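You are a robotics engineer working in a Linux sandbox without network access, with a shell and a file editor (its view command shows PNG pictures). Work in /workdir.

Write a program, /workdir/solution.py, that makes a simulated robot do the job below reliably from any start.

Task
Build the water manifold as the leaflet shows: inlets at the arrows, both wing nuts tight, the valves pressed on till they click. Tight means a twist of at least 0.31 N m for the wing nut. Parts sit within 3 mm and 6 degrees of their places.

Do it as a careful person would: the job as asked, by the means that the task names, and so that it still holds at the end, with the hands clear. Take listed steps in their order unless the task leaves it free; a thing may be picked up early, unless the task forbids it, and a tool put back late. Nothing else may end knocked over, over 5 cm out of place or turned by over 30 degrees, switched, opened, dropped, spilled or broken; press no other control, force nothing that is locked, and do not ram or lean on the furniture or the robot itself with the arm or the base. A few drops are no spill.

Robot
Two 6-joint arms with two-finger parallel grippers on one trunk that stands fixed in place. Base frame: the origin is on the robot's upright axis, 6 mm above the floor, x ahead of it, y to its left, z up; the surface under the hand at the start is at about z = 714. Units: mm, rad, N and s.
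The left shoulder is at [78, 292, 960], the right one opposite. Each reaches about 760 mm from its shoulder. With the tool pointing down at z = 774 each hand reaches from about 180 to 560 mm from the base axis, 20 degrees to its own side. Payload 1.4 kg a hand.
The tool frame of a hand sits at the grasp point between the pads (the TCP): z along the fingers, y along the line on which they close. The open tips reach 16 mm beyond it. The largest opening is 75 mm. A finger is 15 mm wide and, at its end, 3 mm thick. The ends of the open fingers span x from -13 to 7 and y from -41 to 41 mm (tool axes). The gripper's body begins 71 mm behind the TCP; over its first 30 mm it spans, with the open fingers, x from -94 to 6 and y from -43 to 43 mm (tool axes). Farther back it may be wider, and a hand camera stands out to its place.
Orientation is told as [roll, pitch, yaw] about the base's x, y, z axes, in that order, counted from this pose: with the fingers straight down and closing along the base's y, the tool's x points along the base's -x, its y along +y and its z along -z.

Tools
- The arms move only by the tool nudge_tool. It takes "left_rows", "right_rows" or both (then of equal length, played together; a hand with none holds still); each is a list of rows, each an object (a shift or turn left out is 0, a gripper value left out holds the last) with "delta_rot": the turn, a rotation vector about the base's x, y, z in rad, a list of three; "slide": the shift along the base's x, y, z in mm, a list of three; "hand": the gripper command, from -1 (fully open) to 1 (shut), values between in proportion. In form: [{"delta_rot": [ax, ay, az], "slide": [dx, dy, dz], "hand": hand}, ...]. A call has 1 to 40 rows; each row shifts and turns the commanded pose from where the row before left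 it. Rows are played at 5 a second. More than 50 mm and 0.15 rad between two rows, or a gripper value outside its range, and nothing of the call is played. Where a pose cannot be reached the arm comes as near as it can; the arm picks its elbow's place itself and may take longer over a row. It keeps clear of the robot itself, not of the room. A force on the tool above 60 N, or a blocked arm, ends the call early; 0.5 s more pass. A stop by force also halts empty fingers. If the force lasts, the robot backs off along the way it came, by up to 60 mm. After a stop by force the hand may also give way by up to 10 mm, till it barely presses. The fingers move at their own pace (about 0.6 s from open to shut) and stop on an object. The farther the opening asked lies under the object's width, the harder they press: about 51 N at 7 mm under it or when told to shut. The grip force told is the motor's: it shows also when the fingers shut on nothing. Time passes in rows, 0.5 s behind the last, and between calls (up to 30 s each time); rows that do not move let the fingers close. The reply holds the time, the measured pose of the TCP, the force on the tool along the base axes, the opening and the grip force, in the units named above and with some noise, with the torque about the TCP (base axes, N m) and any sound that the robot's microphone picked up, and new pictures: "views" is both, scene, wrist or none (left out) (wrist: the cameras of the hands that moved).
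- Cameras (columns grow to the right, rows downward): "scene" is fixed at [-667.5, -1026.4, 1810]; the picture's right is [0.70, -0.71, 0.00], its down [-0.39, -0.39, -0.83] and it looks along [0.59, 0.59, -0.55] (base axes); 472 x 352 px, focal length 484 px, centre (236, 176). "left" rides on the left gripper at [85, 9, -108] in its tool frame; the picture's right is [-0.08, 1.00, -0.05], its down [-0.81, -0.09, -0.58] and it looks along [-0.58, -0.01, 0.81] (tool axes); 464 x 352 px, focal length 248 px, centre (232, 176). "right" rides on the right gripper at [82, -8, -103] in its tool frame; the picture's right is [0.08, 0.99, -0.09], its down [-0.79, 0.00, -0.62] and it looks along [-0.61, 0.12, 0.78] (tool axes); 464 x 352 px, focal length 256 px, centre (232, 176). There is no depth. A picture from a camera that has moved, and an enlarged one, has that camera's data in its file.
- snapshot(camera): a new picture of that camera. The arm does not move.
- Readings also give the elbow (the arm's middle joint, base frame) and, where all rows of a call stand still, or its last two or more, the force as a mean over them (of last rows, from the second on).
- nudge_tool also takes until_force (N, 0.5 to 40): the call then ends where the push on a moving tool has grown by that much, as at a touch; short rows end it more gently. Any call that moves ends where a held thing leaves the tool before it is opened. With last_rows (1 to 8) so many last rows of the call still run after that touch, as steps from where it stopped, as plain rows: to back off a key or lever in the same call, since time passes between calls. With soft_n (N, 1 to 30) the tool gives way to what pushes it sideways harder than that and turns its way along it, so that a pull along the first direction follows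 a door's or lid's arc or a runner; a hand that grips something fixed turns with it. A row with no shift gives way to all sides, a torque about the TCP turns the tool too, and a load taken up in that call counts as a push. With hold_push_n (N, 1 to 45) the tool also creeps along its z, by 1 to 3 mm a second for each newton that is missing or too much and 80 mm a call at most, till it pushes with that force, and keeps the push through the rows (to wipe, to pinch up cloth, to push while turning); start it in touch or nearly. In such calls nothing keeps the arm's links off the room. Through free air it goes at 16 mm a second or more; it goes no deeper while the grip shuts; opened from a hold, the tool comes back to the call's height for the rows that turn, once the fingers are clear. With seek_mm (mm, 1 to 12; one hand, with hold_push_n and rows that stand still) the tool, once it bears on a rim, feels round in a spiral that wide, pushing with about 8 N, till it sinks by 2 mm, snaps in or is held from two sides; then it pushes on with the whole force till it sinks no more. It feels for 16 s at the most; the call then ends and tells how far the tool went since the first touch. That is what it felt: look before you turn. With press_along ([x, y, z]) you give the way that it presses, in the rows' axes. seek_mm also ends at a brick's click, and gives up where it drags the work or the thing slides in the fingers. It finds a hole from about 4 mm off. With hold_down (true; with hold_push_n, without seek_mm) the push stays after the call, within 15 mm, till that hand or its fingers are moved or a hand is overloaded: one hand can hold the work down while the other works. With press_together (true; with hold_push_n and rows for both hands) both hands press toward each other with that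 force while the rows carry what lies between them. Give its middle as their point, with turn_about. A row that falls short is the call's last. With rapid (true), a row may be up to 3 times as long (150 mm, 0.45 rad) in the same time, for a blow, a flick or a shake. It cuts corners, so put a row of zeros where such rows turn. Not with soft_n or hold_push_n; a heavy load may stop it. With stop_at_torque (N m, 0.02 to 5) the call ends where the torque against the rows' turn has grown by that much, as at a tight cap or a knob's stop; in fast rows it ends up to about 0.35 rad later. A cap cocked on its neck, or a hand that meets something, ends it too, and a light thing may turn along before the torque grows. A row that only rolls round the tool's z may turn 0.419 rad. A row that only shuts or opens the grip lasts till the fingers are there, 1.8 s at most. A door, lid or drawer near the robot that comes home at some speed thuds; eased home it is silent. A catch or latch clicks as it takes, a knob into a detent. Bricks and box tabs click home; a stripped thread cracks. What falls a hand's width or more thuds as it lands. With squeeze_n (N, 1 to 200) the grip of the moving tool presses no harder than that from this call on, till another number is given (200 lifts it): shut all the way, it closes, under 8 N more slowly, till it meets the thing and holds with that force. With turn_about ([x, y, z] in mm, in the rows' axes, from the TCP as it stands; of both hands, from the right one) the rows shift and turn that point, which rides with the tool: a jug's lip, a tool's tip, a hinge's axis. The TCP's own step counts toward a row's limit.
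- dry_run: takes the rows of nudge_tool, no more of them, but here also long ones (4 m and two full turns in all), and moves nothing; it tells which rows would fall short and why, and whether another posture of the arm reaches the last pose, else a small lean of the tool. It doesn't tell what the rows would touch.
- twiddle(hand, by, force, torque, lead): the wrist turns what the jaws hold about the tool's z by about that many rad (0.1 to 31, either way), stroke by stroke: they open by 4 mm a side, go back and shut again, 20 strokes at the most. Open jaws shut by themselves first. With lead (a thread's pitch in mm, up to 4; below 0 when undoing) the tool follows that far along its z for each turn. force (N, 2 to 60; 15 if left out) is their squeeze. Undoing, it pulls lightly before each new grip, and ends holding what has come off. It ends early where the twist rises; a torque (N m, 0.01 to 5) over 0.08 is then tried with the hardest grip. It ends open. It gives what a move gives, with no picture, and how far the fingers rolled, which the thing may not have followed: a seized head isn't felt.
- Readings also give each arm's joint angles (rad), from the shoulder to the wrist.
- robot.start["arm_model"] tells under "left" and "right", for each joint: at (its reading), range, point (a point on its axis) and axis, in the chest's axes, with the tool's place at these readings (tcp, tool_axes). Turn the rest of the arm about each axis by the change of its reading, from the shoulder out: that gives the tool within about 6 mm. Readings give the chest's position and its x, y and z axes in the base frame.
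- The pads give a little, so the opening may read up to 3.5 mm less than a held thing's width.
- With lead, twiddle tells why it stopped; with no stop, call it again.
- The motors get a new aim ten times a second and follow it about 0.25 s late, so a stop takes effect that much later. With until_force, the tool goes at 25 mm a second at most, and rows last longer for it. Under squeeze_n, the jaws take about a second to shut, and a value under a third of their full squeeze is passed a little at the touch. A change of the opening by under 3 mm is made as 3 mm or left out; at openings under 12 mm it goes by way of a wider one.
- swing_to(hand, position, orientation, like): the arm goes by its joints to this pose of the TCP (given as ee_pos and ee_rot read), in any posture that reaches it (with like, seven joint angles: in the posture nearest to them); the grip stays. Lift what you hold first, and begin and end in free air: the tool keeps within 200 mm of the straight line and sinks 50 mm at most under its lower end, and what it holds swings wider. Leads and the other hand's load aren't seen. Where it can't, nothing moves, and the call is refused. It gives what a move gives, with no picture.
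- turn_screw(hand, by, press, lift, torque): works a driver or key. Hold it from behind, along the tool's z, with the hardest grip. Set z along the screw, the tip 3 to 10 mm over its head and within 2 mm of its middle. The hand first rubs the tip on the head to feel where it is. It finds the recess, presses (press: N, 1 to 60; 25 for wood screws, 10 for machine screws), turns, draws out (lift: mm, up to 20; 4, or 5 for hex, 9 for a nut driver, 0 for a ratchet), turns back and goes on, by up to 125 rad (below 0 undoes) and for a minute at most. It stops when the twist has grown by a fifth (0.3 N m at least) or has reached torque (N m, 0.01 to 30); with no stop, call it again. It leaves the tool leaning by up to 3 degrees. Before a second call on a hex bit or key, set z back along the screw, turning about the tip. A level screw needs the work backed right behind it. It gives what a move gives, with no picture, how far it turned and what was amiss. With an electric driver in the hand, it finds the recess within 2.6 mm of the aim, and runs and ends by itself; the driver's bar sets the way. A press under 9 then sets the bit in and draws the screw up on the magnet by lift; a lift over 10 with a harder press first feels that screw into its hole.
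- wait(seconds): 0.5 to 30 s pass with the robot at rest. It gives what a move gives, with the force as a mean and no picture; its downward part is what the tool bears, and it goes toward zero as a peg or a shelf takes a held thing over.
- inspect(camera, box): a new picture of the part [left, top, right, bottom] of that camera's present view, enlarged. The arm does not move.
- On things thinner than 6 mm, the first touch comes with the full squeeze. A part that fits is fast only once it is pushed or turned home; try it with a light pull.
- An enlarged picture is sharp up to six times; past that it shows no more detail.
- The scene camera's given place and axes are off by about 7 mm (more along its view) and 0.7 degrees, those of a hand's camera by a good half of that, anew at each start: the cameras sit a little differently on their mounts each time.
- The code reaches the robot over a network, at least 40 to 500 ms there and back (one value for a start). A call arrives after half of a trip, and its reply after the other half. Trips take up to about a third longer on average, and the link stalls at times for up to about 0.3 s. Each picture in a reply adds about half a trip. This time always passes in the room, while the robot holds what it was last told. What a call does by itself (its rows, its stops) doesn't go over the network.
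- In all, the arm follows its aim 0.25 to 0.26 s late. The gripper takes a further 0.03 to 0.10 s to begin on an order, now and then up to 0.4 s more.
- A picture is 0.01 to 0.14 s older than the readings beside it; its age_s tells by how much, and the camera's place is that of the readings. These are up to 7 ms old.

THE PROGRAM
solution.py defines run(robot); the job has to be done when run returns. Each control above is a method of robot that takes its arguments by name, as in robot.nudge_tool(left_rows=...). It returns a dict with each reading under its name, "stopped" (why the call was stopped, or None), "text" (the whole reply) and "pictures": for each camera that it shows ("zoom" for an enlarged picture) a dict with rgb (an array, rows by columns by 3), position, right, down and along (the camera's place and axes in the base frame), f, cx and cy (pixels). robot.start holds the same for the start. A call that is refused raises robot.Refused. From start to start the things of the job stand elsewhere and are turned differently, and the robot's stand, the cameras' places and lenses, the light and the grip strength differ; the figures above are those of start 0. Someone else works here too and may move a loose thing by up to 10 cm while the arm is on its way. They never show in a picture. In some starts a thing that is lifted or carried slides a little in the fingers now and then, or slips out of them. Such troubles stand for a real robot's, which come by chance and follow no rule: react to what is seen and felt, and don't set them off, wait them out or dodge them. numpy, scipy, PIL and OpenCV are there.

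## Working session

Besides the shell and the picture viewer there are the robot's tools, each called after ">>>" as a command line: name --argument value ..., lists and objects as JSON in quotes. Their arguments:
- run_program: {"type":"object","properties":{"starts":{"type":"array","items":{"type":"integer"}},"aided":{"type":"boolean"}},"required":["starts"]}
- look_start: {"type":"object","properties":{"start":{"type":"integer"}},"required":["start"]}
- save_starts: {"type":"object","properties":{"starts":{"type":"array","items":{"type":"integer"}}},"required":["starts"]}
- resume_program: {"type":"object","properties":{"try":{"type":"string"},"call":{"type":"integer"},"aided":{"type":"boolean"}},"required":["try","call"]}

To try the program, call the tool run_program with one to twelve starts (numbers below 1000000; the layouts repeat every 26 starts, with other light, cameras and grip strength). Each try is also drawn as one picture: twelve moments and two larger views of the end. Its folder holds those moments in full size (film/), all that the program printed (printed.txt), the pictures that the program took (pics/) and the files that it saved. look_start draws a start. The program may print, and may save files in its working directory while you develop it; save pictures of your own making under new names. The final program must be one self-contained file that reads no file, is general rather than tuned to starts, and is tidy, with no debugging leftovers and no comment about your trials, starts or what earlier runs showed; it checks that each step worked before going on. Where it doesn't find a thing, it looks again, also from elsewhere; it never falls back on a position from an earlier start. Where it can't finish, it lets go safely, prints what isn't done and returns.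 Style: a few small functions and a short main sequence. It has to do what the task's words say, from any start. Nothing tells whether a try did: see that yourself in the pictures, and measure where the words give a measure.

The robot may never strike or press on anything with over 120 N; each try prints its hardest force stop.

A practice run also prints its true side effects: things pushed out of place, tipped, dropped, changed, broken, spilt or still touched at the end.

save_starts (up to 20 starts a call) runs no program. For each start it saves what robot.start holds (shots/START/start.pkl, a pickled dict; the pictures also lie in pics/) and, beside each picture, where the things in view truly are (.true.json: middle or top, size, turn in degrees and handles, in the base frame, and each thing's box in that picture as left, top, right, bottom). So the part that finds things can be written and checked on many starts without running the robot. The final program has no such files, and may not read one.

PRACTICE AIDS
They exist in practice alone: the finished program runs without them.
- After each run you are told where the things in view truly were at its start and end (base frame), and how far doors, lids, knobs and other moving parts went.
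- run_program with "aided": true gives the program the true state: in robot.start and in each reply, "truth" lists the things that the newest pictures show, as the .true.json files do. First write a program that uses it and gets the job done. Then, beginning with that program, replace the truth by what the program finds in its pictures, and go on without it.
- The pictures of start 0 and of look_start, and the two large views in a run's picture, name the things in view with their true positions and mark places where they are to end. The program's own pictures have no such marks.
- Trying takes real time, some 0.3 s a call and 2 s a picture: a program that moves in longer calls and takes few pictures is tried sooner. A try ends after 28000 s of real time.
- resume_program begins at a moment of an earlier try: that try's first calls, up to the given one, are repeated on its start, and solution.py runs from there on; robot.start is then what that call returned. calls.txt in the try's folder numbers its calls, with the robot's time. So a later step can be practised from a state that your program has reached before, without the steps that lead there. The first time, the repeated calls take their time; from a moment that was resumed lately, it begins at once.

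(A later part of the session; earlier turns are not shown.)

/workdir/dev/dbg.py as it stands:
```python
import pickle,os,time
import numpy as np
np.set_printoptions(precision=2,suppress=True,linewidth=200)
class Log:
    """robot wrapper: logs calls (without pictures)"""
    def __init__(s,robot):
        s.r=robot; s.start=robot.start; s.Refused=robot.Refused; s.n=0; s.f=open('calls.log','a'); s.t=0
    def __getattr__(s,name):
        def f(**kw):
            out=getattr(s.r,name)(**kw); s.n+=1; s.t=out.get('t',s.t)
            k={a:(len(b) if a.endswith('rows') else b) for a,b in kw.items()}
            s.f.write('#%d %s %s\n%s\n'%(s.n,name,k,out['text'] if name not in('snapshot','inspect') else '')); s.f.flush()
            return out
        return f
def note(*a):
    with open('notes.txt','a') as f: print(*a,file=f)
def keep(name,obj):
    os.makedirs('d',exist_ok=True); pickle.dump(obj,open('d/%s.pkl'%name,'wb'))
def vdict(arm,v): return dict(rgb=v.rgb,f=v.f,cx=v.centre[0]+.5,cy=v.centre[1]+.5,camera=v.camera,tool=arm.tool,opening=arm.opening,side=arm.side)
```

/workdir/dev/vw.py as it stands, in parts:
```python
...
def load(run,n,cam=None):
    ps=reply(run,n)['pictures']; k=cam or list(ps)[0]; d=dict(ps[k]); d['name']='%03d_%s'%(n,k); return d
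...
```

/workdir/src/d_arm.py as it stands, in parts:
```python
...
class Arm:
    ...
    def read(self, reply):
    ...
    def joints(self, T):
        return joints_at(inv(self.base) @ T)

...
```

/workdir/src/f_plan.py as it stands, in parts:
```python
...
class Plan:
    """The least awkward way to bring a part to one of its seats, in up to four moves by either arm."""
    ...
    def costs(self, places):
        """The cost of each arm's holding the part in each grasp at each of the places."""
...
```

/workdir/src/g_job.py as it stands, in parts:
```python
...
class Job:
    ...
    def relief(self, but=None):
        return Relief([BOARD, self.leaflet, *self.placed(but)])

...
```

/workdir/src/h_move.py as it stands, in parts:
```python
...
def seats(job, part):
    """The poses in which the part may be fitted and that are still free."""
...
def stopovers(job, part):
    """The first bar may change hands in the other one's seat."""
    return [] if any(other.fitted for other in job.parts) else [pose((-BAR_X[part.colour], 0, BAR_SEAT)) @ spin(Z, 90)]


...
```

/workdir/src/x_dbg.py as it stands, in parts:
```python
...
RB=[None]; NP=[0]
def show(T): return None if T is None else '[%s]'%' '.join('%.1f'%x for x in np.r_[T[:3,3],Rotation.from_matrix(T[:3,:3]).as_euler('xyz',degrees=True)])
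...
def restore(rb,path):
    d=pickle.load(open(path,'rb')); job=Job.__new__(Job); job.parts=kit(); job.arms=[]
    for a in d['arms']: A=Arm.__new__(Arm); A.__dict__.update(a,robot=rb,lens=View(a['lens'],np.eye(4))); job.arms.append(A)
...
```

```bash
cd /workdir && cat src/g_job.py; cat src/h_move.py | head -230
```

```text
# ---------------------------------------------------------------- keeping track of the parts

LOOKOUTS = [(-20, -270), (90, -300), (-20, 270), (90, 300), (-120, 330), (0, 460), (200, 330), (-150, 120), (0, 0),
            (-150, -120), (-120, -330), (0, -460), (200, -330)]


class Job:
    """The arms, and where everything is known to be."""

    def __init__(self, robot):
        self.arms, self.parts, self.leaflet = [Arm(robot, side) for side in SIDES], kit(), None
        self.busy, self.lost = None, {}

    def placed(self, but=None):
        return [(part.shape, part.T) for part in self.parts if part.T is not None and part is not but]

    def relief(self, but=None):
        return Relief([BOARD, self.leaflet, *self.placed(but)])

    def lose(self, part, T):
        part.T, self.lost[part] = None, T[:2, 3]

    def use(self, arm):
        """Get the other arm out of this one's way."""
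        if self.busy not in (None, arm):
            self.travel(self.busy, parked(self.busy))
        self.busy = arm

    def travel(self, arm, goal, part=None, grasp=None):
        """Go to the joint angles goal over everything in the way, perhaps with a part in the hand."""
        self.use(arm)
        points, relief = hand_points(round(arm.opening)), self.relief(part)
        if part is not None:
            points = np.vstack([points, carry(inv(grasp), part.shape.points[::7])])

        def room(path):
            return relief.clearance(np.array([arm.base @ tool_at(q) for q in path]), points, 20)

        def climb(q):
            tools = np.array([raised(arm.base @ tool_at(q), height) for height in range(0, 120, 12)])
            enough = (room(arm.joints(tools)) > 20) | np.r_[arm.leeway(tools[1:]) < 0, True]
            return [q, *arm.joints(tools[1:enough.argmax() + 1])]

        for least in (0, 0.25):
            up, down = climb(arm.q), climb(goal)[::-1]
            for lift in np.arange(least, 0.75, 0.05):
                over = arc(up[-1], down[0], lift)
                if room(over).min() > min(20, *room([up[-1], down[0]]) - 2):
                    break
            if arm.drive([*up[1:], *over, *down[1:]]):
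                return True
        arm.shunned.append(goal)
        return False


def find_leaflet(job, arm):
    """Where the leaflet stands behind the backboard."""
    arm.move(lookout(arm, (170, 0, 0), 480, 0, 35))
    view, sheet = arm.picture(), leaflet()
    sight_board(arm, view)
    hand = [(gripper(arm.opening, margin=2), arm.tool)]
    fits = [fit([view], sheet, pose((x, y, -10)), hand, (15, 0.03), (12, 8, 4, 2))[:2]
            for x in (150, 180) for y in range(-200, 201, 25)]
    job.leaflet = sheet, max(fits, key=lambda f: merit(view, sheet, *f, hand))[0]


def visible(view, part, T, others):
    """The share of the part, at the pose T, that the view shows."""
    points, eye = carry(T, part.shape.points[::7]), view.camera[:3, 3]
    depth, _ = first_hit(others, eye, unit(points - eye))
    return np.mean(view.shows(view.project(points)) & (depth > np.linalg.norm(points - eye, axis=1) - 2))


def refit(view, part, T, others):
    """The pose near T at which the view shows the part, or None."""
    middle, scale = carry(T, part.middle), 7 / np.sqrt(part.size)
    coarse, fine = view.shrunk(1.5 * scale, middle), view.shrunk(min(3 * scale, 2), middle)
    fits = []
    for start in (T, slide(coarse, part.shape, T, 14, others, 2)[0]):
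        rough = fit([coarse], part.shape, start, others, (3, 0.1), (5, 3, 2))[0]
        fits.append(fit([fine], part.shape, rough, others, (3, 0.1), (4, 3, 2))[:2])
    T, share = max(fits, key=lambda f: f[1])
    return T if share > 0.6 else None


def examine(job, arm, part, T):
    """Take a close look at a part that should be at T. Returns its pose, or None if it isn't there."""
    view = arm.picture(carry(T, part.middle), 1.6 * part.size)
    return refit(view, part, T, [(gripper(arm.opening), arm.tool), BOARD, *job.placed(part)])


def grounded(part, T):
    """The pose T, moved onto the table or the job board if it is nearly there."""
    points = carry(T, part.shape.points)
    height = (points[:, 2] - floor_at(points)).min()
    return raised(T, -height) if abs(height) < 4 else T


def take_stock(job, arm):
    """Forget the loose parts that are no longer where the camera should see them, and look for all that are missing."""
    view = arm.picture()
    sight_board(arm, view, job.placed())
    hand = gripper(arm.opening, margin=2), arm.tool
    for part in job.parts:
        if part.T is not None and not part.fitted:
            others = [hand, BOARD, *job.placed(part)]
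            if visible(view, part, part.T, others) > 0.8 and refit(view, part, part.T, others) is None:
                part.T = None
    for name in ("red bar", "blue bar", "red valve", "blue valve", "strap", "wing nut"):
        tried = []
        while missing := [part for part in job.parts if part.name == name and part.T is None]:
            part, others = missing[0], [hand, BOARD, job.leaflet, *job.placed()]
            fresh = [s for s in spots(view, part.colour, others) if all(np.linalg.norm(s - t) > 5 for t in tried)]
            if not fresh or len(tried) > 4:
                break
            tried.append(fresh[0])
            close = arm.picture(on_level(view, fresh[0], 10), 60 + 1.3 * part.size)
            T, share = search(close, part, view.rays(fresh[0]), others)
            if share > 0.7 and visible(close, part, T, others) > 0.7:
                part.T = grounded(part, T)


def look_at(job, x, y, yaw=0):
    arm = min(job.arms, key=lambda arm: np.linalg.norm(arm.base[:2, 3] - (x, y)) - 60 * (arm is job.busy))
    job.travel(arm, lookout(arm, (x, y, 0), 360 - abs(yaw), yaw))
    take_stock(job, arm)


def survey(job, enough):
    """Look for the parts just lost where they were last, then all over the table until enough() are found."""
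    while job.lost:
        part, place = job.lost.popitem()
        for yaw in (0, 60, -60):
            if part.T is None:
                look_at(job, *place, yaw)
    for yaw, place in itertools.product((0, -60, 60), LOOKOUTS):
        if enough():
            return
        look_at(job, *place, yaw)


# ---------------------------------------------------------------- taking and putting down

class Hold:
    """A part in a hand."""

    def __init__(self, job, arm, part, grasp, width):
        self.job, self.arm, self.part, self.grasp, self.width = job, arm, part, grasp, width

    T = property(lambda self: self.arm.tool @ inv(self.grasp))

    def check(self):
        """See where the hand is and how the part sits in it."""
        if self.arm.opening < self.width - 7:
            raise Slipped
        sight_board(self.arm, self.arm.picture(), [(self.part.shape, self.T), *self.job.placed(self.part)])
        seen = examine(self.job, self.arm, self.part, self.T)
        if seen is not None:
            self.grasp = inv(seen) @ self.arm.tool

    def wiggle(self):
        """Bear down lightly on the part while nudging it round and to and fro."""
        k = np.arange(1, 17)
        swell, none = np.sqrt(np.sin(np.pi * k / 17)), np.zeros(16)
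        self.arm.bear(self.arm.tool, self.T[:3, 3], np.c_[1.5 * swell * np.cos(1.26 * k), 1.5 * swell * np.sin(1.26 * k),
                                                          -np.minimum(k, 4), none, none, 300 * swell * np.sin(0.79 * k)])

    def lower(self, place, wiggles):
        """Let the part down to the place, wiggling where it catches. Returns how far above the place it stays."""
        for _ in range(10):
            before = self.T[2, 3] - place[2, 3]
            self.arm.line(raised(place, max(before - 8, -2)) @ self.grasp, 2, learn=False)
            height = self.T[2, 3] - place[2, 3]
            if height < 1.5 or (before - height < 3 and not wiggles):
                break
            if before - height < 3:
                self.wiggle()
                wiggles -= 1
        return height

    def let_go(self, fall=np.eye(4)):
        """Open the jaws, rise, and see where the part has stayed."""
        job, arm, part = self.job, self.arm, self.part
        part.T = self.T
        arm.relax()
        arm.set_jaws(roomy_opening(job.relief(part), part, self.grasp, self.width))
        part.T = part.T @ fall
        arm.line(hover(job.relief(part), arm.tool, 75), 8)
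        arm.set_jaws(75)
        sight_board(arm, arm.picture(), job.placed())
        locate(job, arm, part)


def locate(job, arm, part):
    """Note where a close look shows the part to be. Returns the pose as seen, or None if the part is gone."""
    seen = examine(job, arm, part, part.T)
    if seen is None:
        job.lose(part, part.T)
        take_stock(job, arm)
    else:
        part.T = grounded(part, seen)
    return seen


def roomy_opening(relief, part, grasp, width):
    """How far the jaws can well open round the part where it lies."""
    for opening in (width + 3 * PLAY, width + 2 * PLAY):
        points = hand_points(opening)
        if relief.clearance((part.T @ grasp)[None], points, 4)[0] > -2 and part.shape.clearance(inv(grasp), points).min() > 2:
            return opening
    return width + PLAY


def hover(relief, T, opening):
    """A pose well above the tool pose T and above all that stands round it."""
    return raised(T, max(HOVER, 12 - relief.clearance(T[None], hand_points(opening), 10)[0]))


def approach(job, plan):
    """Bring a hand over the part and see it from there. Returns the arm, grasp, width and seen pose, or None."""
    part, seen = plan.part, None
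    for _ in range(4):
        if part.T is None or (choice := plan.grasp()) is None:
            return None
        arm, grasp, width = choice
        opening = roomy_opening(plan.relief, part, grasp, width)
        above = hover(plan.relief, part.T @ grasp, opening)
        arm.set_jaws(opening)
        if seen is not None and max(gap(arm.tool, above)) < 12:
            return arm, grasp, width, seen
        seen = locate(job, arm, part) if job.travel(arm, arm.joints(above)) else None


def take(job, plan):
    """Pick the part up. Returns the hold, or None if that failed."""
    part, found = plan.part, approach(job, plan)
    if found is None:
        return None
    arm, grasp, width, seen = found
    by_wings, above = width == WING_SPAN, hover(plan.relief, seen @ grasp, width + PLAY)
    arm.line(raised(seen @ grasp, 24), 6)
    arm.descend(raised(seen @ grasp, 4 * by_wings), 1.5)
    if by_wings:
        arm.line(raised(seen @ grasp, -3), 2, learn=False)
    job.lose(part, part.T)
    arm.set_jaws(0, squeeze_n=SQUEEZE if by_wings else 200)
    reached = inv(seen) @ arm.tool
    reached[:3, 3] += grasp[:3, 1] * ((grasp - reached)[:3, 3] @ grasp[:3, 1])
    held = abs(arm.opening - width + 1) < 4
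    if held:
        arm.load = part.weight
    else:
        arm.shunned.append(arm.joints(above))
        arm.set_jaws(max(width, arm.opening) + PLAY)
    arm.line(above, 8)
    return Hold(job, arm, part, reached, width) if held else None


def dislodge(job, part, attempt):
    """Draw a part that lies too close to something towards free room, with the shut fingertips on top of it."""
    relief, points, top = job.relief(part), part.shape.points[::5], carry(part.T, part.mark * (1, 1, 0.5 if "nut" in part.name else 1))
    top[2] = 200 - part.shape.hit(part.T, np.r_[top[:2], 200], -Z[None])[0][0]

    def hindrance(way):
        at = np.array([carry(pose(way * share) @ part.T, points) for share in (0.15, 0.3, 0.5, 0.75, 1)])
        return (3 * np.mean(relief.under(at, 0) > at[..., 2] + 2) + np.mean(relief.under(at[-1], 14) > at[-1, :, 2] + 2)
                + (at[..., 0].min() < -180) + way[0] / 2000)

    way = sorted((carry(spin(Z, yaw), 30 * X) for yaw in range(0, 360, 30)), key=hindrance)[attempt % 3]
    tools = pose(top) @ np.array([spin(Z, side) @ spin(Y, -lean) @ leaning(yaw, 0) @ pose(-16 * Z) for side in (-30, 0, 30)
                                  for lean in range(0, 41, 10) for yaw in range(0, 360, 15)])
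    costs = np.array([awkwardness(arm, job.relief(), raised(tools, 10), -PLAY) + awkwardness(arm, relief, pose(way) @ tools, -PLAY)
                      for arm in job.arms])
    if costs.min() == np.inf:
        raise Trouble(f"a {part.name} lies out of reach")
    arm, tool = job.arms[costs.min(1).argmin()], tools[costs.min(0).argmin()]
    job.travel(arm, arm.joints(hover(relief, tool, 75)))
    before, seen = part.T, locate(job, arm, part)
    if seen is not None:
        tool = pose(carry(seen @ inv(before), top) - top) @ tool
        arm.set_jaws(0, squeeze_n=200)
        arm.descend(raised(tool, 5), 1.5)
        arm.line(raised(tool, -6), 2, learn=False)
        arm.line(pose(way) @ raised(tool, -6), 3, learn=False)
        arm.line(hover(relief, arm.tool, 75), 8)
        arm.set_jaws(75)
        job.lose(part, arm.tool)


def deliver(plan, hold):
    """Carry the part to its seat or to a resting place, and leave it there. Tells whether it went home."""
    for _ in range(6):
        hold.check()
        index = plan.destination(hold.arm, hold.grasp, hold.width)
        place = plan.places[index]
        above = hover(plan.relief, place @ hold.grasp, hold.width)
        if max(gap(hold.arm.tool, above)) > 20:
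            hold.job.travel(hold.arm, hold.arm.joints(above), hold.part, hold.grasp)
        elif index >= plan.origin:
            hold.arm.line(raised(place, 8) @ hold.grasp, 6)
            hold.lower(place, 0)
            hold.let_go(inv(place) @ plan.rests[index])
            return False
        elif insert(hold, place):
            home = "valve" not in hold.part.name or press_home(hold)
            hold.let_go()
            return home and index < plan.seats
        else:
            hold.arm.line(above, 6)
            hold.arm.shunned.append(hold.arm.q)
            plan.left[:plan.seats] = np.inf
    raise Trouble(f"no place for the {hold.part.name} could be reached")


# ---------------------------------------------------------------- fitting

TWIST = 0.7    # N m as the wrist reads it: the 0.31 asked for, the joint's friction and a good margin


def insert(hold, seat):
    """Set the part into its seat, trying a little to each side where it catches. Tells whether it went in."""
    clear = min(STUD_TOP + 5 - seat[2, 3], 30)
    for x, y in ((0, 0), (0, 0), (1.2, 0), (-1.2, 0), (0, 1.5), (0, -1.5)):
        place = pose((x, y, 0)) @ seat
        hold.arm.line(raised(place, clear + 10) @ hold.grasp, 5)
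        hold.check()
        hold.arm.descend(raised(place, clear) @ hold.grasp, 1.2)
        if hold.lower(place, 2) < 3.2 and gap(hold.T, seat)[0] < 6:
            return True
    return False


def press_home(hold):
    """Press the valve down harder and harder until it clicks. Tells whether it did."""
    arm, start, point = hold.arm, hold.arm.tool, hold.T[:3, 3]
    for force in range(8, 57, 8):
        went = arm.bear(start, point, np.outer(np.arange(force - 6, force + 1, 2), (0, 0, -1, 0, 0, 0)))
        clicked = "snap" in arm.news or "click" in arm.news
        if clicked or not went:
            break
    arm.bear(start, point, np.outer(np.arange(force if went else 8, 5, -3), (0, 0, -1, 0, 0, 0)))
    return clicked


def swing(arm, hub, start, end):
    """Joint angles that swing the fingertips round the pose hub, from one yaw to another, as upright as the arm can."""
    path = []
    for yaw in np.linspace(start, end, int(abs(end - start) / 6) + 2)[1:]:
        tools = np.array([hub @ spin(Y, -lean) @ leaning(yaw, 0) @ pose((0.5, 0, -16)) for lean in range(20)])
        path.append(arm.joints(tools[np.argmax(np.minimum(arm.leeway(raised(tools, 10)), 0.02))]))
    return path


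def sight_nut(job, arm, nut):
    """Note how high the nut stands on its stud, and how it is turned."""
    sight_board(arm, arm.picture(), job.placed(nut))
    foot, others = nut.T[:3, 3], [(gripper(arm.opening), arm.tool), BOARD, *job.placed(nut)]
    view = arm.picture(foot + 9 * Z, 70).shrunk(2, foot)
    guesses = [slide(view, nut.shape, pose(foot) @ spin(Z, yaw), 8, others) for yaw in range(0, 180, 6)]
    fits = [fit([view], nut.shape, T, others, (2, 0.05), (3, 2, 2))[:2] for T, _ in sorted(guesses, key=lambda g: -g[1])[:4]]
    seen = max(fits, key=lambda f: f[1])[0]
    nut.T = pose((*foot[:2], np.clip(seen[2, 3], NUT_SEAT, THREAD_START + 2))) @ spin(Z, heading(seen[:3, 0]))


def stroke(arm, hub, yaw, twist):
    """Grip the nut's hub at that yaw and turn it on, in short steps once it drags. Returns the yaw and twist reached."""
    arm.drive(swing(arm, raised(hub, 10), 90, yaw))
    start = arm.base @ tool_at(swing(arm, hub, yaw, yaw)[0])
    if arm.descend(start, 1.8):
```

```bash
cd /workdir && cat src/h_move.py | tail -n +231; cat src/x_dbg.py src/x_full.py src/x_res.py
```

```text
        arm.set_jaws(0, squeeze_n=200)
    if abs(arm.opening - HUB + 1) > 3:
        return yaw, None
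    while yaw > -90 and twist < TWIST:
        end = max(yaw - (45 if twist < 0.25 else 12), -90)
        arm.drive(swing(arm, raised(hub, -1), yaw, end), learn=False)
        yaw, twist = end, arm.torque[2]
    return yaw, twist


def tighten(job, nut):
    """Turn the nut down, half a turn at a time, until it is tight on the strap. Tells whether it stayed on its stud."""
    nut.T = pose((0, np.sign(nut.T[1, 3]) * BRACKET_Y, THREAD_START + 1))
    middle = np.r_[nut.T[:2, 3], NUT_SEAT + 5.5]
    arm = min(job.arms, key=lambda arm: np.linalg.norm(arm.base[:3, 3] - middle))
    hub, twist, misses = pose(middle) @ spin(Z, heading(middle - arm.base[:3, 3])), 0, 0
    job.travel(arm, swing(arm, raised(hub, 30), 90, 90)[0])
    arm.set_jaws(52)
    for _ in range(30):
        sight_nut(job, arm, nut)
        hub[2, 3] = max(middle[2], nut.T[2, 3] + 1)
        yaw, felt = stroke(arm, hub, (heading(nut.T[:3, 0] @ hub[:3, :3]) + 60) % 180 - 72, twist)
        twist, misses = (twist, misses + 1) if felt is None else (felt, 0)
        arm.relax()
        arm.set_jaws(52)
        if twist >= TWIST or misses == 3:
            arm.line(raised(arm.tool, 30), 8)
            if not misses and nut.T[2, 3] > NUT_SEAT + 4:
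                raise Trouble("a wing nut jams above its strap")
            return not misses
        arm.drive(swing(arm, raised(hub, 10), yaw, 90))
    raise Trouble("a wing nut does not get tight")


def seats(job, part):
    """The poses in which the part may be fitted and that are still free."""
    if "bar" in part.name:
        poses = [pose((BAR_X[part.colour], 0, BAR_SEAT)) @ spin(Z, 90)]
    elif "valve" in part.name:
        poses = [pose((BAR_X[part.colour], y, VALVE_SEAT)) @ spin(Z, 180) for y in both(STUB_Y)]
    else:
        z, step = (STRAP_SEAT, 180) if part.name == "strap" else (THREAD_START, 15)
        poses = [pose((0, y, z)) @ spin(Z, yaw) for y in both(BRACKET_Y) for yaw in range(0, 360, step)]
    taken = [other.T[1, 3] > 0 for other in job.parts if other.fitted and other.name == part.name]
    return [T for T in poses if (T[1, 3] > 0) not in taken]


def stopovers(job, part):
    """The first bar may change hands in the other one's seat."""
    return [] if any(other.fitted for other in job.parts) else [pose((-BAR_X[part.colour], 0, BAR_SEAT)) @ spin(Z, 90)]


def advance(job, part, plan):
    """Make one move of the plan. Tells whether the part is now fitted and seen to sit in its place."""
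    hold = take(job, plan)
    if hold is None or not deliver(plan, hold) or part.T is None:
        return False
    if not any(gap(part.T, T)[0] < 4.5 and gap(part.T, T)[1] < 10 for T in plan.places[:plan.seats]):
        return False
    if part.name == "wing nut" and not tighten(job, part):
        job.lose(part, part.T)
    return part.T is not None


def install(job, name):
    """Fit the handiest loose part of that name."""
    loose = [part for part in job.parts if part.name == name and not part.fitted]
    for move in range(16):
        survey(job, lambda: any(part.T is not None for part in loose))
        plans = [Plan(job.arms, part, job.relief(part), seats(job, part), stopovers(job, part), 200 + 30 * move)
                 for part in loose if part.T is not None]
        if not plans:
            raise Trouble(f"a {name} was not found")
        plan = min(plans, key=Plan.cost)
        try:
            if plan.grasp() is None:
                dislodge(job, plan.part, move)
            elif advance(job, plan.part, plan):
                plan.part.fitted = True
        except Slipped:
            job.lose(plan.part, job.busy.tool)
            job.busy.set_jaws(job.busy.opening + 2 * PLAY)
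            job.busy.line(raised(job.busy.tool, 30), 10)
        job.busy.set_jaws(75)
        if plan.part.fitted:
            return
    raise Trouble(f"a {name} could not be fitted")


# ---------------------------------------------------------------- the job

def get_bearings(job):
    """Find the backboard with both cameras, then the leaflet and the parts."""
    left, right = job.arms
    for arm in job.arms:
        arm.move(parked(arm))
    find_board(left)
    find_leaflet(job, left)
    left.move(parked(left))
    find_board(right)
    job.busy, looks = right, itertools.count()
    survey(job, lambda: next(looks) == len(LOOKOUTS) or len(job.placed()) == len(job.parts))


def build(job):
    for name in [part.name for part in job.parts if not part.fitted]:
        install(job, name)
    job.travel(job.busy, parked(job.busy))


def run(robot):
    job = Job(robot)
    get_bearings(job)
    build(job)


# ---- development hooks
import sys; sys.path.insert(0,'/workdir/dev')
from dbg import *
RB=[None]; NP=[0]
def show(T): return None if T is None else '[%s]'%' '.join('%.1f'%x for x in np.r_[T[:3,3],Rotation.from_matrix(T[:3,:3]).as_euler('xyz',degrees=True)])
def diff(A,B): return None if B is None else '[%s]'%' '.join('%.1f'%x for x in between(A,B)*[1,1,1,57.3,57.3,57.3])
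def say(*a): note('#%d t%.0f'%(RB[0].n,RB[0].t),*a)
def overlay(view,items,others,name):
    im=((view.rgb/255.)**.7*255).astype(np.uint8)
    for sh,T in items:
        idx,px,nm,ch=outline(view,sh,T,others)
        if not len(idx): continue
        off,tr=nearest_edges(view,px,nm,ch,3)
        for p,o,t in zip(px,off,tr): cv2.circle(im,tuple(np.round(p*16).astype(int)),10,(0,255,0) if abs(o)<1.5 and t>0.2 else (255,0,255),-1,cv2.LINE_AA,4)
    NP[0]+=1; cv2.putText(im,'%d %s'%(RB[0].n,name),(3,12),0,0.45,(255,255,0),1); os.makedirs('o',exist_ok=True); cv2.imwrite('o/%04d_%04d.jpg'%(RB[0].n,NP[0]),im[...,::-1])
def hook(name,after):
    f=globals()[name]
    def g(*a,**k):
        r=f(*a,**k); after(r,*a,**k); return r
    globals()[name]=g
def vkeep(view,part,T,others,**k): keep('v%04d'%RB[0].n,dict(rgb=view.rgb,f=view.f,cx=view.centre[0]+.5,cy=view.centre[1]+.5,camera=view.camera,part=part.name,T=T,tool=others[0][1],opening=JOB[0].busy.opening,placed=[(p.name,p.T) for p in JOB[0].parts if p.T is not None and p is not part],**k))
def _search(r,view,part,ray,others):
    say('search',part.name,show(r[0]),'%.2f vis %.2f'%(r[1],visible(view,part,r[0],others))); overlay(view,[(part.shape,r[0])],others,'search %s %.2f'%(part.name,r[1])); vkeep(view,part,r[0],others,ray=ray)
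def _refit(r,view,part,T,others):
    R=T if r is None else r; q=fit([view.shrunk(21/np.sqrt(part.size),carry(R,part.middle))],part.shape,R,others,(3,.1),(2,))[1]
    if sys._getframe(2).f_code.co_name!='take_stock' or r is None: say('refit',part.name,show(r),'d',diff(T,r),'%.2f'%q); overlay(view,[(part.shape,R)],others,'refit %s %.2f'%(part.name,q)); vkeep(view,part,T,others)
hook('search',_search); hook('refit',_refit)
hook('sight_board',lambda r,arm,view,others=():(r or say('sight failed'),overlay(view,[BOARD],[(gripper(arm.opening),arm.tool),*others],'board %s'%r)))
_learn=Arm.learn
def learn(self,seen,inf): say('sight',self.side,diff(np.eye(4),seen)); _learn(self,seen,inf)
Arm.learn=learn
JOB=[None]
def checkpoint(job,name):
    arms=[{k:v for k,v in a.__dict__.items() if k not in('robot','lens')}|dict(lens=dict(rgb=a.lens.rgb,f=a.lens.f,cx=a.lens.centre[0]+.5,cy=a.lens.centre[1]+.5)) for a in job.arms]
    keep('cp_'+name,dict(arms=arms,parts=[(p.T,p.fitted) for p in job.parts],leaflet=job.leaflet[1],busy=job.arms.index(job.busy),n=RB[0].n))
def restore(rb,path):
    d=pickle.load(open(path,'rb')); job=Job.__new__(Job); job.parts=kit(); job.arms=[]
    for a in d['arms']: A=Arm.__new__(Arm); A.__dict__.update(a,robot=rb,lens=View(a['lens'],np.eye(4))); job.arms.append(A)
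    for p,(T,f) in zip(job.parts,d['parts'] if '/037' not in path else d['parts'][1::-1]+d['parts'][2:]): p.T,p.fitted=T,f
    job.leaflet=leaflet(),d['leaflet']; job.busy=job.arms[d['busy']]; job.lost={}; rb.n=d['n']; JOB[0]=job; return job
REC=[]
_play=Arm.play
def play(self,aims,hand=None,**o):
    r=_play(self,aims,hand,**o); REC.append(dict(n=RB[0].n,side=self.side,cmd=joints_at(self.aim),q=self.motors,F=self.force,M=np.array(self.reply[self.side+'_ft_torque']),ok=r,tool=self.tool,o=o))
    return r
Arm.play=play
def jac(q):
    T=tool_at(q); return np.array([between(T,tool_at(q+d)) for d in np.eye(6)*1e-5]).T*1e5
def state(arm,tag,ref=None):
    M=np.array(arm.reply[arm.side+'_ft_torque']); say(tag,show(arm.tool) if ref is None else diff(ref,arm.tool),'F',arm.force,'M',M,'lag',(joints_at(arm.aim)-arm.motors)*1000//1,'tau',jac(arm.motors).T@np.r_[arm.force/1000,M],'o',arm.opening)
_read=Arm.read
def read(self,reply):
    _read(self,reply); ex=[l for l in reply['text'].split('\n') if l and not l.startswith(('t:','left_','right_','chest','right joints','left joints'))]
    if ex and RB[0].n: say('TEXT',' | '.join(ex).replace('; the commanded pose is now the measured one','').replace(', approached as far as the arm can','')[:300],[k for k in reply if 'sound' in k])
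Arm.read=read

hook('take',lambda h,job,plan:say('take',plan.part.name,h and (h.arm.side,show(h.grasp),float(h.width),h.arm.opening,show(h.arm.tool))))
hook('dislodge',lambda r,job,p,k:say('DISLODGE',p.name))
hook('insert',lambda r,hold,seat:say('insert',r,diff(seat,hold.T)))
hook('press_home',lambda r,hold:say('press',r,show(hold.T)))
hook('sight_nut',lambda r,job,arm,nut:0)
hook('stroke',lambda r,arm,hub,yaw,tw:say('stroke %.0f>%.0f'%(yaw,r[0]),r[1],arm.opening,'z %.1f'%[p for p in JOB[0].parts if p.name=='wing nut' and p.T is not None and gap(p.T,hub)[0]<20][0].T[2,3]))
hook('get_bearings',lambda r,job:(say('found',[(p.name,show(p.T)) for p in job.parts]),checkpoint(job,'0')))
hook('install',lambda p,job,name:(say('FITTED',name),checkpoint(job,str(sum(p.fitted for p in job.parts)))))
def mhook(cls,name,after):
    f=getattr(cls,name)
    def g(*a,**k):
        r=f(*a,**k); after(r,*a,**k); return r
    setattr(cls,name,g)
mhook(Arm,'descend',lambda r,a,g,w:r or say('descend failed',diff(g,a.tool)))
mhook(Hold,'lower',lambda r,h,place,w:say('lower',diff(place,h.T),h.arm.force))
mhook(Hold,'wiggle',lambda r,h:say('wiggle',show(h.T)))
mhook(Plan,'destination',lambda r,pl,*a:say('dest',show(pl.places[r]),r-pl.seats,'%.1f'%pl.left[r]))
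mhook(Plan,'cost',lambda r,pl:say('plan',pl.part.name,show(pl.part.T),'%.2f'%r))
mhook(Arm,'bear',lambda r,a,T,p,l:l[-1,2]<-20 and say('bear',l[-1,2],diff(T,a.tool),a.force,a.opening))
_run=run; _Job=Job.__init__
def _init(self,robot): JOB[0]=self; _Job(self,robot)
Job.__init__=_init
def run(robot):
    RB[0]=Log(robot)
    try: _run(RB[0]); say('END')
    except Exception as e:
        import traceback; say('CRASH',repr(e),'' if isinstance(e,Trouble) else traceback.format_exc()[-700:])
    keep('rec',REC)
# resume from a checkpoint named in /workdir/resume.txt
def run(robot):
    RB[0]=Log(robot); job=restore(RB[0],open('/workdir/resume.txt').read().strip())
    try: build(job); say('END')
    except Exception as e:
        import traceback; say('CRASH',repr(e),'' if isinstance(e,Trouble) else traceback.format_exc()[-700:])
    keep('rec',REC)
```

```bash
cd /workdir && cat dev/t9.py dev/off.py dev/ed.py s.py v.sh n.sh mk.sh; ls runs | tail -20; python3 s.py 037
```

```text
exec(open('off.py').read()); say=lambda *a:0
for f in sys.argv[1:]:
  job=restore(RB[0],'/workdir/runs/%s.pkl'%f); o=[]
  for name in [p.name for p in job.parts if not p.fitted]:
    L=[Plan(job.arms,p,job.relief(p),seats(job,p),stopovers(job,p),200) for p in job.parts if p.name==name and not p.fitted and p.T is not None]
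    if not L: o.append(name+' unseen'); continue
    pl=min(L,key=Plan.cost); o.append('%.1f'%pl.cost()+(show(pl.part.T) if pl.cost()>99 else '')); pl.part.T=pl.places[0]; pl.part.fitted=True
  print(f,*o)
# offline: load solution.py with a fake robot
import sys,os,types,time
os.makedirs('/tmp/off',exist_ok=True); os.chdir('/tmp/off')
exec(compile(open('/workdir/solution.py').read(),'/workdir/solution.py','exec'))
RB[0]=types.SimpleNamespace(n=0,t=0)
note=print
def sub(f,a,b):
    f='/workdir/src/'+f; s=open(f).read(); assert s.count(a)==1,(f,s.count(a),a); open(f,'w').write(s.replace(a,b,1))
def swap(f,name,new):
    """replace a top-level def/class"""
    import re
    f='/workdir/src/'+f; s=open(f).read(); m=re.search(r'^(def|class) %s\b.*?(?=^\n\n\S|\Z)'%name,s,re.S|re.M); assert m,name
    open(f,'w').write(s[:m.start()]+new.strip('\n')+'\n'+s[m.end():] if new else s[:m.start()]+s[m.end()+2:])
import sys,glob,re,collections
# s.py 037 -> one line per start
for d in sorted(glob.glob('/workdir/runs/%s*'%sys.argv[1]),key=lambda d:int(d.split('start')[1])):
    L=open(d+'/notes.txt').read().split('\n'); L=[l for l in L if l]
    c=lambda p:[l.split()[0][1:] for l in L if re.search(p,l)]
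    end=[l for l in L if 'CRASH' in l or ' END' in l]
    out=[d.split('/')[-1],'fit %d'%len(c('FITTED')),'takes %d'%len(c(r"take .*\('"))]
    for n,p in(('notake',r'take .*None'),('norefit','refit.* None d'),('reach','out of reach'),('stop','TEXT.*(stopped|blocked)'),('heard','heard: (?!snap \[)'),('noins','insert False'),('nopress','press False'),('miss','stroke.*None'),('slip','left the tool|SLIP')):
        x=c(p)
        if x: out.append('%s:%s'%(n,','.join(x[:5])+('+%d'%(len(x)-5) if len(x)>5 else '')))
    print(*out,'|',end[0][:110] if end else 'NO END')
#!/bin/bash
# v.sh RUN a b [pattern-to-drop]
./n.sh $1/ 2>/dev/null | awk -v a=$2 -v b=$3 '{n=substr($1,2)+0} n>=a&&n<=b' | grep -v " sight [lr]${4:+\|$4}" | sed 's/ t[0-9]* / /; s/wing nut/nut/' | cut -c1-${W:-140}
#!/bin/bash
cat /workdir/runs/$1/notes.txt | sed 's/  */ /g; s/\. / /g; s/\[ /[/g; s/-0\.0 /0 /g; s/ 0\.0 / 0 /g'
#!/bin/bash
# usage: mk.sh extra parts...  -> solution.py
cd /workdir/src; cat [a-w]_*.py "$@" > /workdir/solution.py; python3 -m py_compile /workdir/solution.py
033_start0
034_start0
034_start2
034_start7
035_start0
036_start0
037_start1
037_start10
037_start11
037_start12
037_start2
037_start3
037_start4
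037_start5
037_start6
037_start7
037_start8
037_start9
038_start1
038_start6
037_start1 fit 4 takes 7 notake:577,577,577,577,577+5 norefit:198 stop:231,280 miss:341,496,506,516 slip:231,280 | #577 t1095 CRASH Trouble('a wing nut could not be fitted') 
037_start2 fit 10 takes 17 norefit:256 stop:594 miss:703 slip:594 | #1127 t1782 END
037_start3 fit 5 takes 9 norefit:762,762,762,788,845+9 miss:582,618,684,737,747+1 | #1075 t1815 CRASH Trouble('a wing nut was not found') 
037_start4 fit 4 takes 6 | #273 t498 CRASH Trouble('a wing nut jams above its strap') 
037_start5 fit 0 takes 1 notake:66,336,336,336,336+8 norefit:61,62,88,91,94+18 noins:175 | #336 t618 CRASH Trouble('a red bar could not be fitted') 
037_start6 fit 4 takes 8 notake:53,53,53,53,53 stop:270 slip:270 | #704 t1271 CRASH Trouble('a wing nut does not get tight') 
037_start7 fit 0 takes 5 stop:97 slip:97 | #190 t311 CRASH Trouble('no place for the red bar could be reached') 
037_start8 fit 4 takes 7 reach:104,106 stop:206,222,223 slip:206,222,223 | #359 t609 CRASH Trouble('a wing nut jams above its strap') 
037_start9 fit 9 takes 14 notake:546,970,970,970,970+10 norefit:78,310,534 reach:197 miss:636 | #970 t1800 CRASH Trouble('a blue valve could not be fitted') 
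037_start10 fit 6 takes 13 notake:522,859,859,859,859+7 stop:856 miss:607 slip:856 | #859 t1511 CRASH Trouble('a red valve could not be fitted') 
037_start11 fit 5 takes 7 notake:440,441,441,441,441+9 | #441 t742 CRASH Trouble('a wing nut could not be fitted') 
037_start12 fit 7 takes 12 notake:913,913,913,913,913+9 norefit:66,264 stop:267,319 slip:267,319 | #913 t1531 CRASH Trouble('a red valve could not be fitted') /workdir/s.py:8: SyntaxWarning: invalid escape sequence '\['
  for n,p in(('notake',r'take .*None'),('norefit','refit.* None d'),('reach','out of reach'),('stop','TEXT.*(stopped|blocked)'),('heard','heard: (?!snap \[)'),('noins','insert False'),('nopress','press False'),('miss','stroke.*None'),('slip','left the tool|SLIP')):
```

```bash
cd /workdir && sed -i "s/'heard: (?!snap \\\\\[)'/r'heard: (?!snap \\\\[)'/" s.py && cd dev && time python3 t9.py 037_start{1,2,3,4,5,6,7,8,9,10,11,12}/d/cp_0
```

```text
037_start1/d/cp_0 2.2 0.3 0.7 3.9 4.9 7.7 8.4 inf[100.4 404.3 -4.2 86.6 -63.7 -49.2] 0.5 1.1
037_start2/d/cp_0 0.6 0.1 0.1 0.6 4.3 11.6 7.8 8.0 0.1 0.2
037_start3/d/cp_0 5.0 1.5 0.6 6.6 4.9 5.6 5.8 10.3 1.2 inf[168.0 -371.8 -4.3 -86.9 16.0 -17.3]
037_start4/d/cp_0 1.0 0.1 0.2 0.3 4.4 11.7 5.8 9.2 0.2 5.5
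037_start5/d/cp_0 2.6 0.4 1.2 inf[47.9 -263.7 1.9 -2.5 -1.4 14.4] 5.0 5.1 5.2 8.8 0.6 inf[171.8 -280.2 -4.3 -85.2 -36.8 149.9]
037_start6/d/cp_0 inf[-8.3 205.3 0.5 -0.8 0.2 -0.2] 0.3 0.2 1.9 5.4 7.4 7.5 7.6 0.3 9.1
037_start7/d/cp_0 11.7 0.7 1.1 2.8 5.2 6.5 8.9 inf[61.4 423.7 -4.3 -87.6 18.1 113.0] 1.1 inf[134.3 -380.2 -4.3 87.8 16.8 -93.4]
037_start8/d/cp_0 0.7 3.3 0.3 1.8 4.5 4.4 7.9 8.3 0.3 10.8
037_start9/d/cp_0 2.3 4.6 0.6 2.9 3.4 5.9 5.8 6.0 0.7 inf[116.0 -336.3 19.1 115.2 2.7 117.0]
037_start10/d/cp_0 4.5 0.3 0.4 4.4 4.6 8.0 9.1 10.6 0.4 1.0
037_start11/d/cp_0 4.5 0.3 0.1 2.1 4.7 inf[-32.6 366.8 -7.4 88.0 20.8 -152.6] 4.5 9.0 7.6 9.4
037_start12/d/cp_0 3.4 0.2 0.2 0.7 4.4 11.6 7.6 inf[143.7 333.6 -2.2 -87.1 -40.1 175.2] 0.2 5.2
real	6m2.105s
user	5m17.404s
sys	0m40.740s
```

```bash
cd /workdir && ls runs/037_start6 runs/037_start6/film | head -40; ./v.sh 037_start6 0 60 | tail -30
```

```text
runs/037_start6:
calls.log
calls.txt
d
film
film.png
notes.txt
o
pics
printed.txt
solution.py

runs/037_start6/film:
00_0s.png
01_47s.png
02_87s.png
03_149s.png
04_218s.png
05_309s.png
06_430s.png
07_591s.png
08_771s.png
09_953s.png
10_1119s.png
11_1271s.png
#32 search red bar [125.8 194.5 13.6 -11.4 -4.4 76.9] 0.45 vis 0.45
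#33 search blue bar [-8.2 -206.1 1.5 -0.7 0 -0.1] 0.84 vis 0.86
#34 search red valve [69.8 185.0 22.1 106.8 15.5 129.8] 0.47 vis 0.44
#35 search blue valve [50.7 -304.8 3.3 0.3 -0.2 -158.0] 0.98 vis 1.00
#36 search strap [54.5 -250.6 6.8 -4.9 1.0 -178.9] 0.95 vis 1.00
#37 search strap [-67.7 -249.9 -9.2 0.9 2.2 -39.9] 0.12 vis 0.52
#38 search strap [89.5 -409.7 4.4 86.8 -5.1 -45.3] 0.25 vis 0.17
#39 search nut [-61.2 -273.9 7.3 88.0 2.9 137.9] 0.77 vis 1.00
#40 search nut [86.1 -429.2 -2.6 86.5 28.1 -141.1] 0.67 vis 0.43
#43 search blue valve [52.7 -405.4 -3.4 -85.9 18.8 -102.1] 0.78 vis 1.00
#44 search strap [206.7 -76.4 -1.3 3.1 4.1 28.6] 0.62 vis 0.53
#45 search nut [183.6 -95.3 -14.5 86.7 -32.2 175.1] 0.43 vis 0.62
#49 search red bar [-8.3 205.3 2.1 -0.8 0.2 -0.2] 0.83 vis 0.89
#50 search red valve [-7.7 329.9 13.7 87.7 18.3 24.7] 0.92 vis 1.00
#51 search red valve [131.6 382.8 -1.2 87.8 15.0 -90.6] 0.95 vis 0.91
#52 search strap [42.9 253.6 3.4 -8.7 -2.5 9.6] 0.99 vis 1.00
#53 search nut [-106.4 313.3 3.9 85.8 4.1 -107.7] 0.87 vis 0.95
#53 found [('blue bar', '[-8.2 -206.1 0.2 -0.7 0 -0.1]'), ('red bar', '[-8.3 205.3 0.5 -0.8 0.2 -0.2]'), ('strap', '[54.5 -250.6 6.8 -4.9 1.
#53 plan red bar [-8.3 205.3 0.5 -0.8 0.2 -0.2] inf
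#53 take red bar None
#53 plan red bar [-8.3 205.3 0.5 -0.8 0.2 -0.2] inf
#53 take red bar None
#53 plan red bar [-8.3 205.3 0.5 -0.8 0.2 -0.2] inf
#53 take red bar None
#53 plan red bar [-8.3 205.3 0.5 -0.8 0.2 -0.2] inf
#53 take red bar None
#53 plan red bar [-8.3 205.3 0.5 -0.8 0.2 -0.2] inf
#53 take red bar None
#53 plan red bar [-8.3 205.3 0.5 -0.8 0.2 -0.2] 9.06
#56 refit red bar [-8.8 205.7 3.2 -0.2 0.4 -0.1] d [-0.5 0.5 2.7 0.6 0.2 0.1] 0.78
```

```bash
cd /workdir/dev && cat > t10.py <<'EOF'
exec(open('off.py').read()); say=lambda *a:0
np.set_printoptions(precision=2,suppress=True,linewidth=160)
job=restore(RB[0],'/workdir/runs/037_start6/d/cp_0.pkl')
p=job.parts[0]
for a in job.arms: print(a.side,show(a.base))
pl=Plan(job.arms,p,job.relief(p),seats(job,p),stopovers(job,p),200)
c=pl.costs(pl.places[:3])
print(c.min(1))
print(np.isfinite(c).sum(1))
for i in range(len(p.grasps)):
    if np.isfinite(c[0,i,2]) and p.costs[i]==0: print(show(p.grasps[i]),c[:,i].ravel(), job.arms[0].joints(pl.places[0]@p.grasps[i]), job.arms[0].joints(pl.places[1]@p.grasps[i]))
EOF
python3 t10.py
```

```text
left [-331.8 310.9 228.0 0.2 -0.6 -5.3]
right [-397.6 -287.0 231.8 -0.3 -0.6 -5.0]
[[0.28 0.12 0.03]
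 [0.51 0.19  inf]]
[[58 77 96]
 [46 72  0]]
[0.5 0.0 21.6 180.0 -30.0 180.0] [ inf  inf 0.31  inf  inf  inf] [-0.38  0.83  1.73  0.34 -0.47 -2.1 ] [-0.49  0.64  2.12  0.08 -0.44 -2.22]
[-0.0 0.0 21.6 180.0 -25.0 180.0] [ inf  inf 0.23  inf  inf  inf] [-0.4   0.83  1.68  0.43 -0.39 -2.11] [-0.51  0.63  2.07  0.19 -0.36 -2.23]
[-0.6 0.0 21.6 180.0 -20.0 180.0] [ inf  inf 0.16  inf  inf  inf] [-0.43  0.83  1.62  0.52 -0.31 -2.12] [-0.54  0.62  2.02  0.29 -0.29 -2.24]
[-1.2 0.0 21.5 180.0 -15.0 180.0] [inf inf 0.1 inf inf inf] [-0.45  0.84  1.56  0.61 -0.23 -2.13] [-0.57  0.63  1.96  0.4  -0.21 -2.25]
[-1.7 0.0 21.4 180.0 -10.0 180.0] [ inf  inf 0.06  inf 0.22  inf] [-0.48  0.86  1.48  0.71 -0.15 -2.15] [-0.6   0.65  1.89  0.5  -0.14 -2.27]
[-2.3 0.0 21.2 180.0 -5.0 180.0] [ inf  inf 0.04  inf 0.2   inf] [-0.51  0.89  1.4   0.81 -0.08 -2.17] [-0.63  0.67  1.81  0.61 -0.07 -2.3 ]
[-2.8 0.0 21.0 180.0 0.0 180.0] [ inf  inf 0.03  inf 0.19  inf] [-0.53  0.93  1.31  0.91 -0.01 -2.2 ] [-0.66  0.71  1.73  0.71 -0.01 -2.32]
[-3.3 0.0 20.7 180.0 5.0 180.0] [ inf  inf 0.04  inf 0.2   inf] [-0.56  0.98  1.2   1.02  0.06 -2.22] [-0.68  0.75  1.64  0.82  0.05 -2.35]
[-3.8 0.0 20.4 180.0 10.0 180.0] [ inf  inf 0.06  inf 0.22  inf] [-0.58  1.04  1.08  1.14  0.13 -2.25] [-0.71  0.8   1.54  0.94  0.11 -2.38]
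[-4.3 0.0 20.1 180.0 15.0 180.0] [ inf  inf 0.1  0.51 0.26  inf] [-0.61  1.12  0.93  1.27  0.19 -2.29] [-0.74  0.86  1.43  1.05  0.17 -2.41]
[-4.7 0.0 19.7 180.0 20.0 180.0] [ inf  inf 0.15 0.56 0.31  inf] [-0.63  1.22  0.74  1.43  0.25 -2.32] [-0.76  0.92  1.32  1.18  0.22 -2.45]
[-5.1 0.0 19.2 180.0 25.0 180.0] [ inf  inf 0.22 0.63 0.38  inf] [-0.65  1.4   0.39  1.67  0.31 -2.36] [-0.78  1.    1.19  1.3   0.27 -2.49]
[-5.5 0.0 18.8 180.0 30.0 180.0] [ inf  inf 0.3  0.71 0.46  inf] [-0.68  1.49  0.24  1.8   0.36 -2.41] [-0.8   1.09  1.04  1.44  0.31 -2.53]
[-5.8 0.0 18.3 180.0 35.0 180.0] [ inf  inf 2.4  0.81 0.56  inf] [-0.7   1.5   0.24  1.86  0.41 -2.45] [-0.82  1.2   0.85  1.6   0.35 -2.57]
[-6.0 0.0 17.8 180.0 40.0 180.0] [ inf  inf 2.51 0.92 0.67  inf] [-0.71  1.52  0.24  1.93  0.45 -2.5 ] [-0.84  1.34  0.59  1.8   0.39 -2.62]
[-6.2 0.0 17.2 180.0 45.0 180.0] [ inf  inf 2.64 1.05 0.8   inf] [-0.73  1.54  0.24  2.    0.49 -2.56] [-0.86  1.54  0.24  2.05  0.42 -2.67]
```

```bash
cd /workdir && ./v.sh 037_start6 54 130 "refit" | head -30; python3 - <<'EOF'
import pickle,numpy as np
d=pickle.load(open('/workdir/shots/0/start.pkl','rb'))
for j in d['arm_model']['left']['joints'] if 'joints' in d['arm_model']['left'] else d['arm_model']['left']: print(j)
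EOF
```

```text
#64 take red bar ('left', '[-3.7 0 25.3 180.0 14.9 180.0]', 30.0, 29.6, '[-19.8 208.0 67.3 179.7 12.8 179.8]')
#66 dest [-158.4 -186.5 -14.9 0 0.0 -89.8] 5 7.0
#68 sight failed
#69 dest [-158.4 -186.5 -14.9 0 0.0 -89.8] 5 7.0
#71 lower [0.5 0.1 1.6 -0.1 0 0.3] [-1.9 3.3 -1.7]
#76 sight failed
#77 plan red bar [-158.8 -188.0 -14.5 -1.9 -0.1 -89.2] 3.33
#91 take red bar ('right', '[-19.1 0 20.0 -179.9 10.1 -179.9]', 30.0, 29.8, '[-157.3 -168.0 48.2 -178.6 10.1 90.9]')
#93 dest [42.0 0 22.8 0 0.0 90.0] -1 0.0
#96 dest [42.0 0 22.8 0 0.0 90.0] -1 0.0
#107 wiggle [39.8 -2.3 41.3 0.4 0.4 90.0]
#110 wiggle [40.3 -2.4 27.7 0.2 0.4 90.2]
#111 lower [0.2 -0.9 3.8 0 -0.2 0.0] [0.7 -1.3 -2.2]
#123 wiggle [39.4 -0.1 44.4 0.2 0.3 90.1]
#125 wiggle [40.0 -2.3 34.4 -0.3 1.1 90.3]
#126 lower [-0.2 -1.1 10.2 -0.7 -0.6 0.2] [-3.4 -2.7 -2.1]
at
range
point
axis
slides
tcp
tool_axes
```

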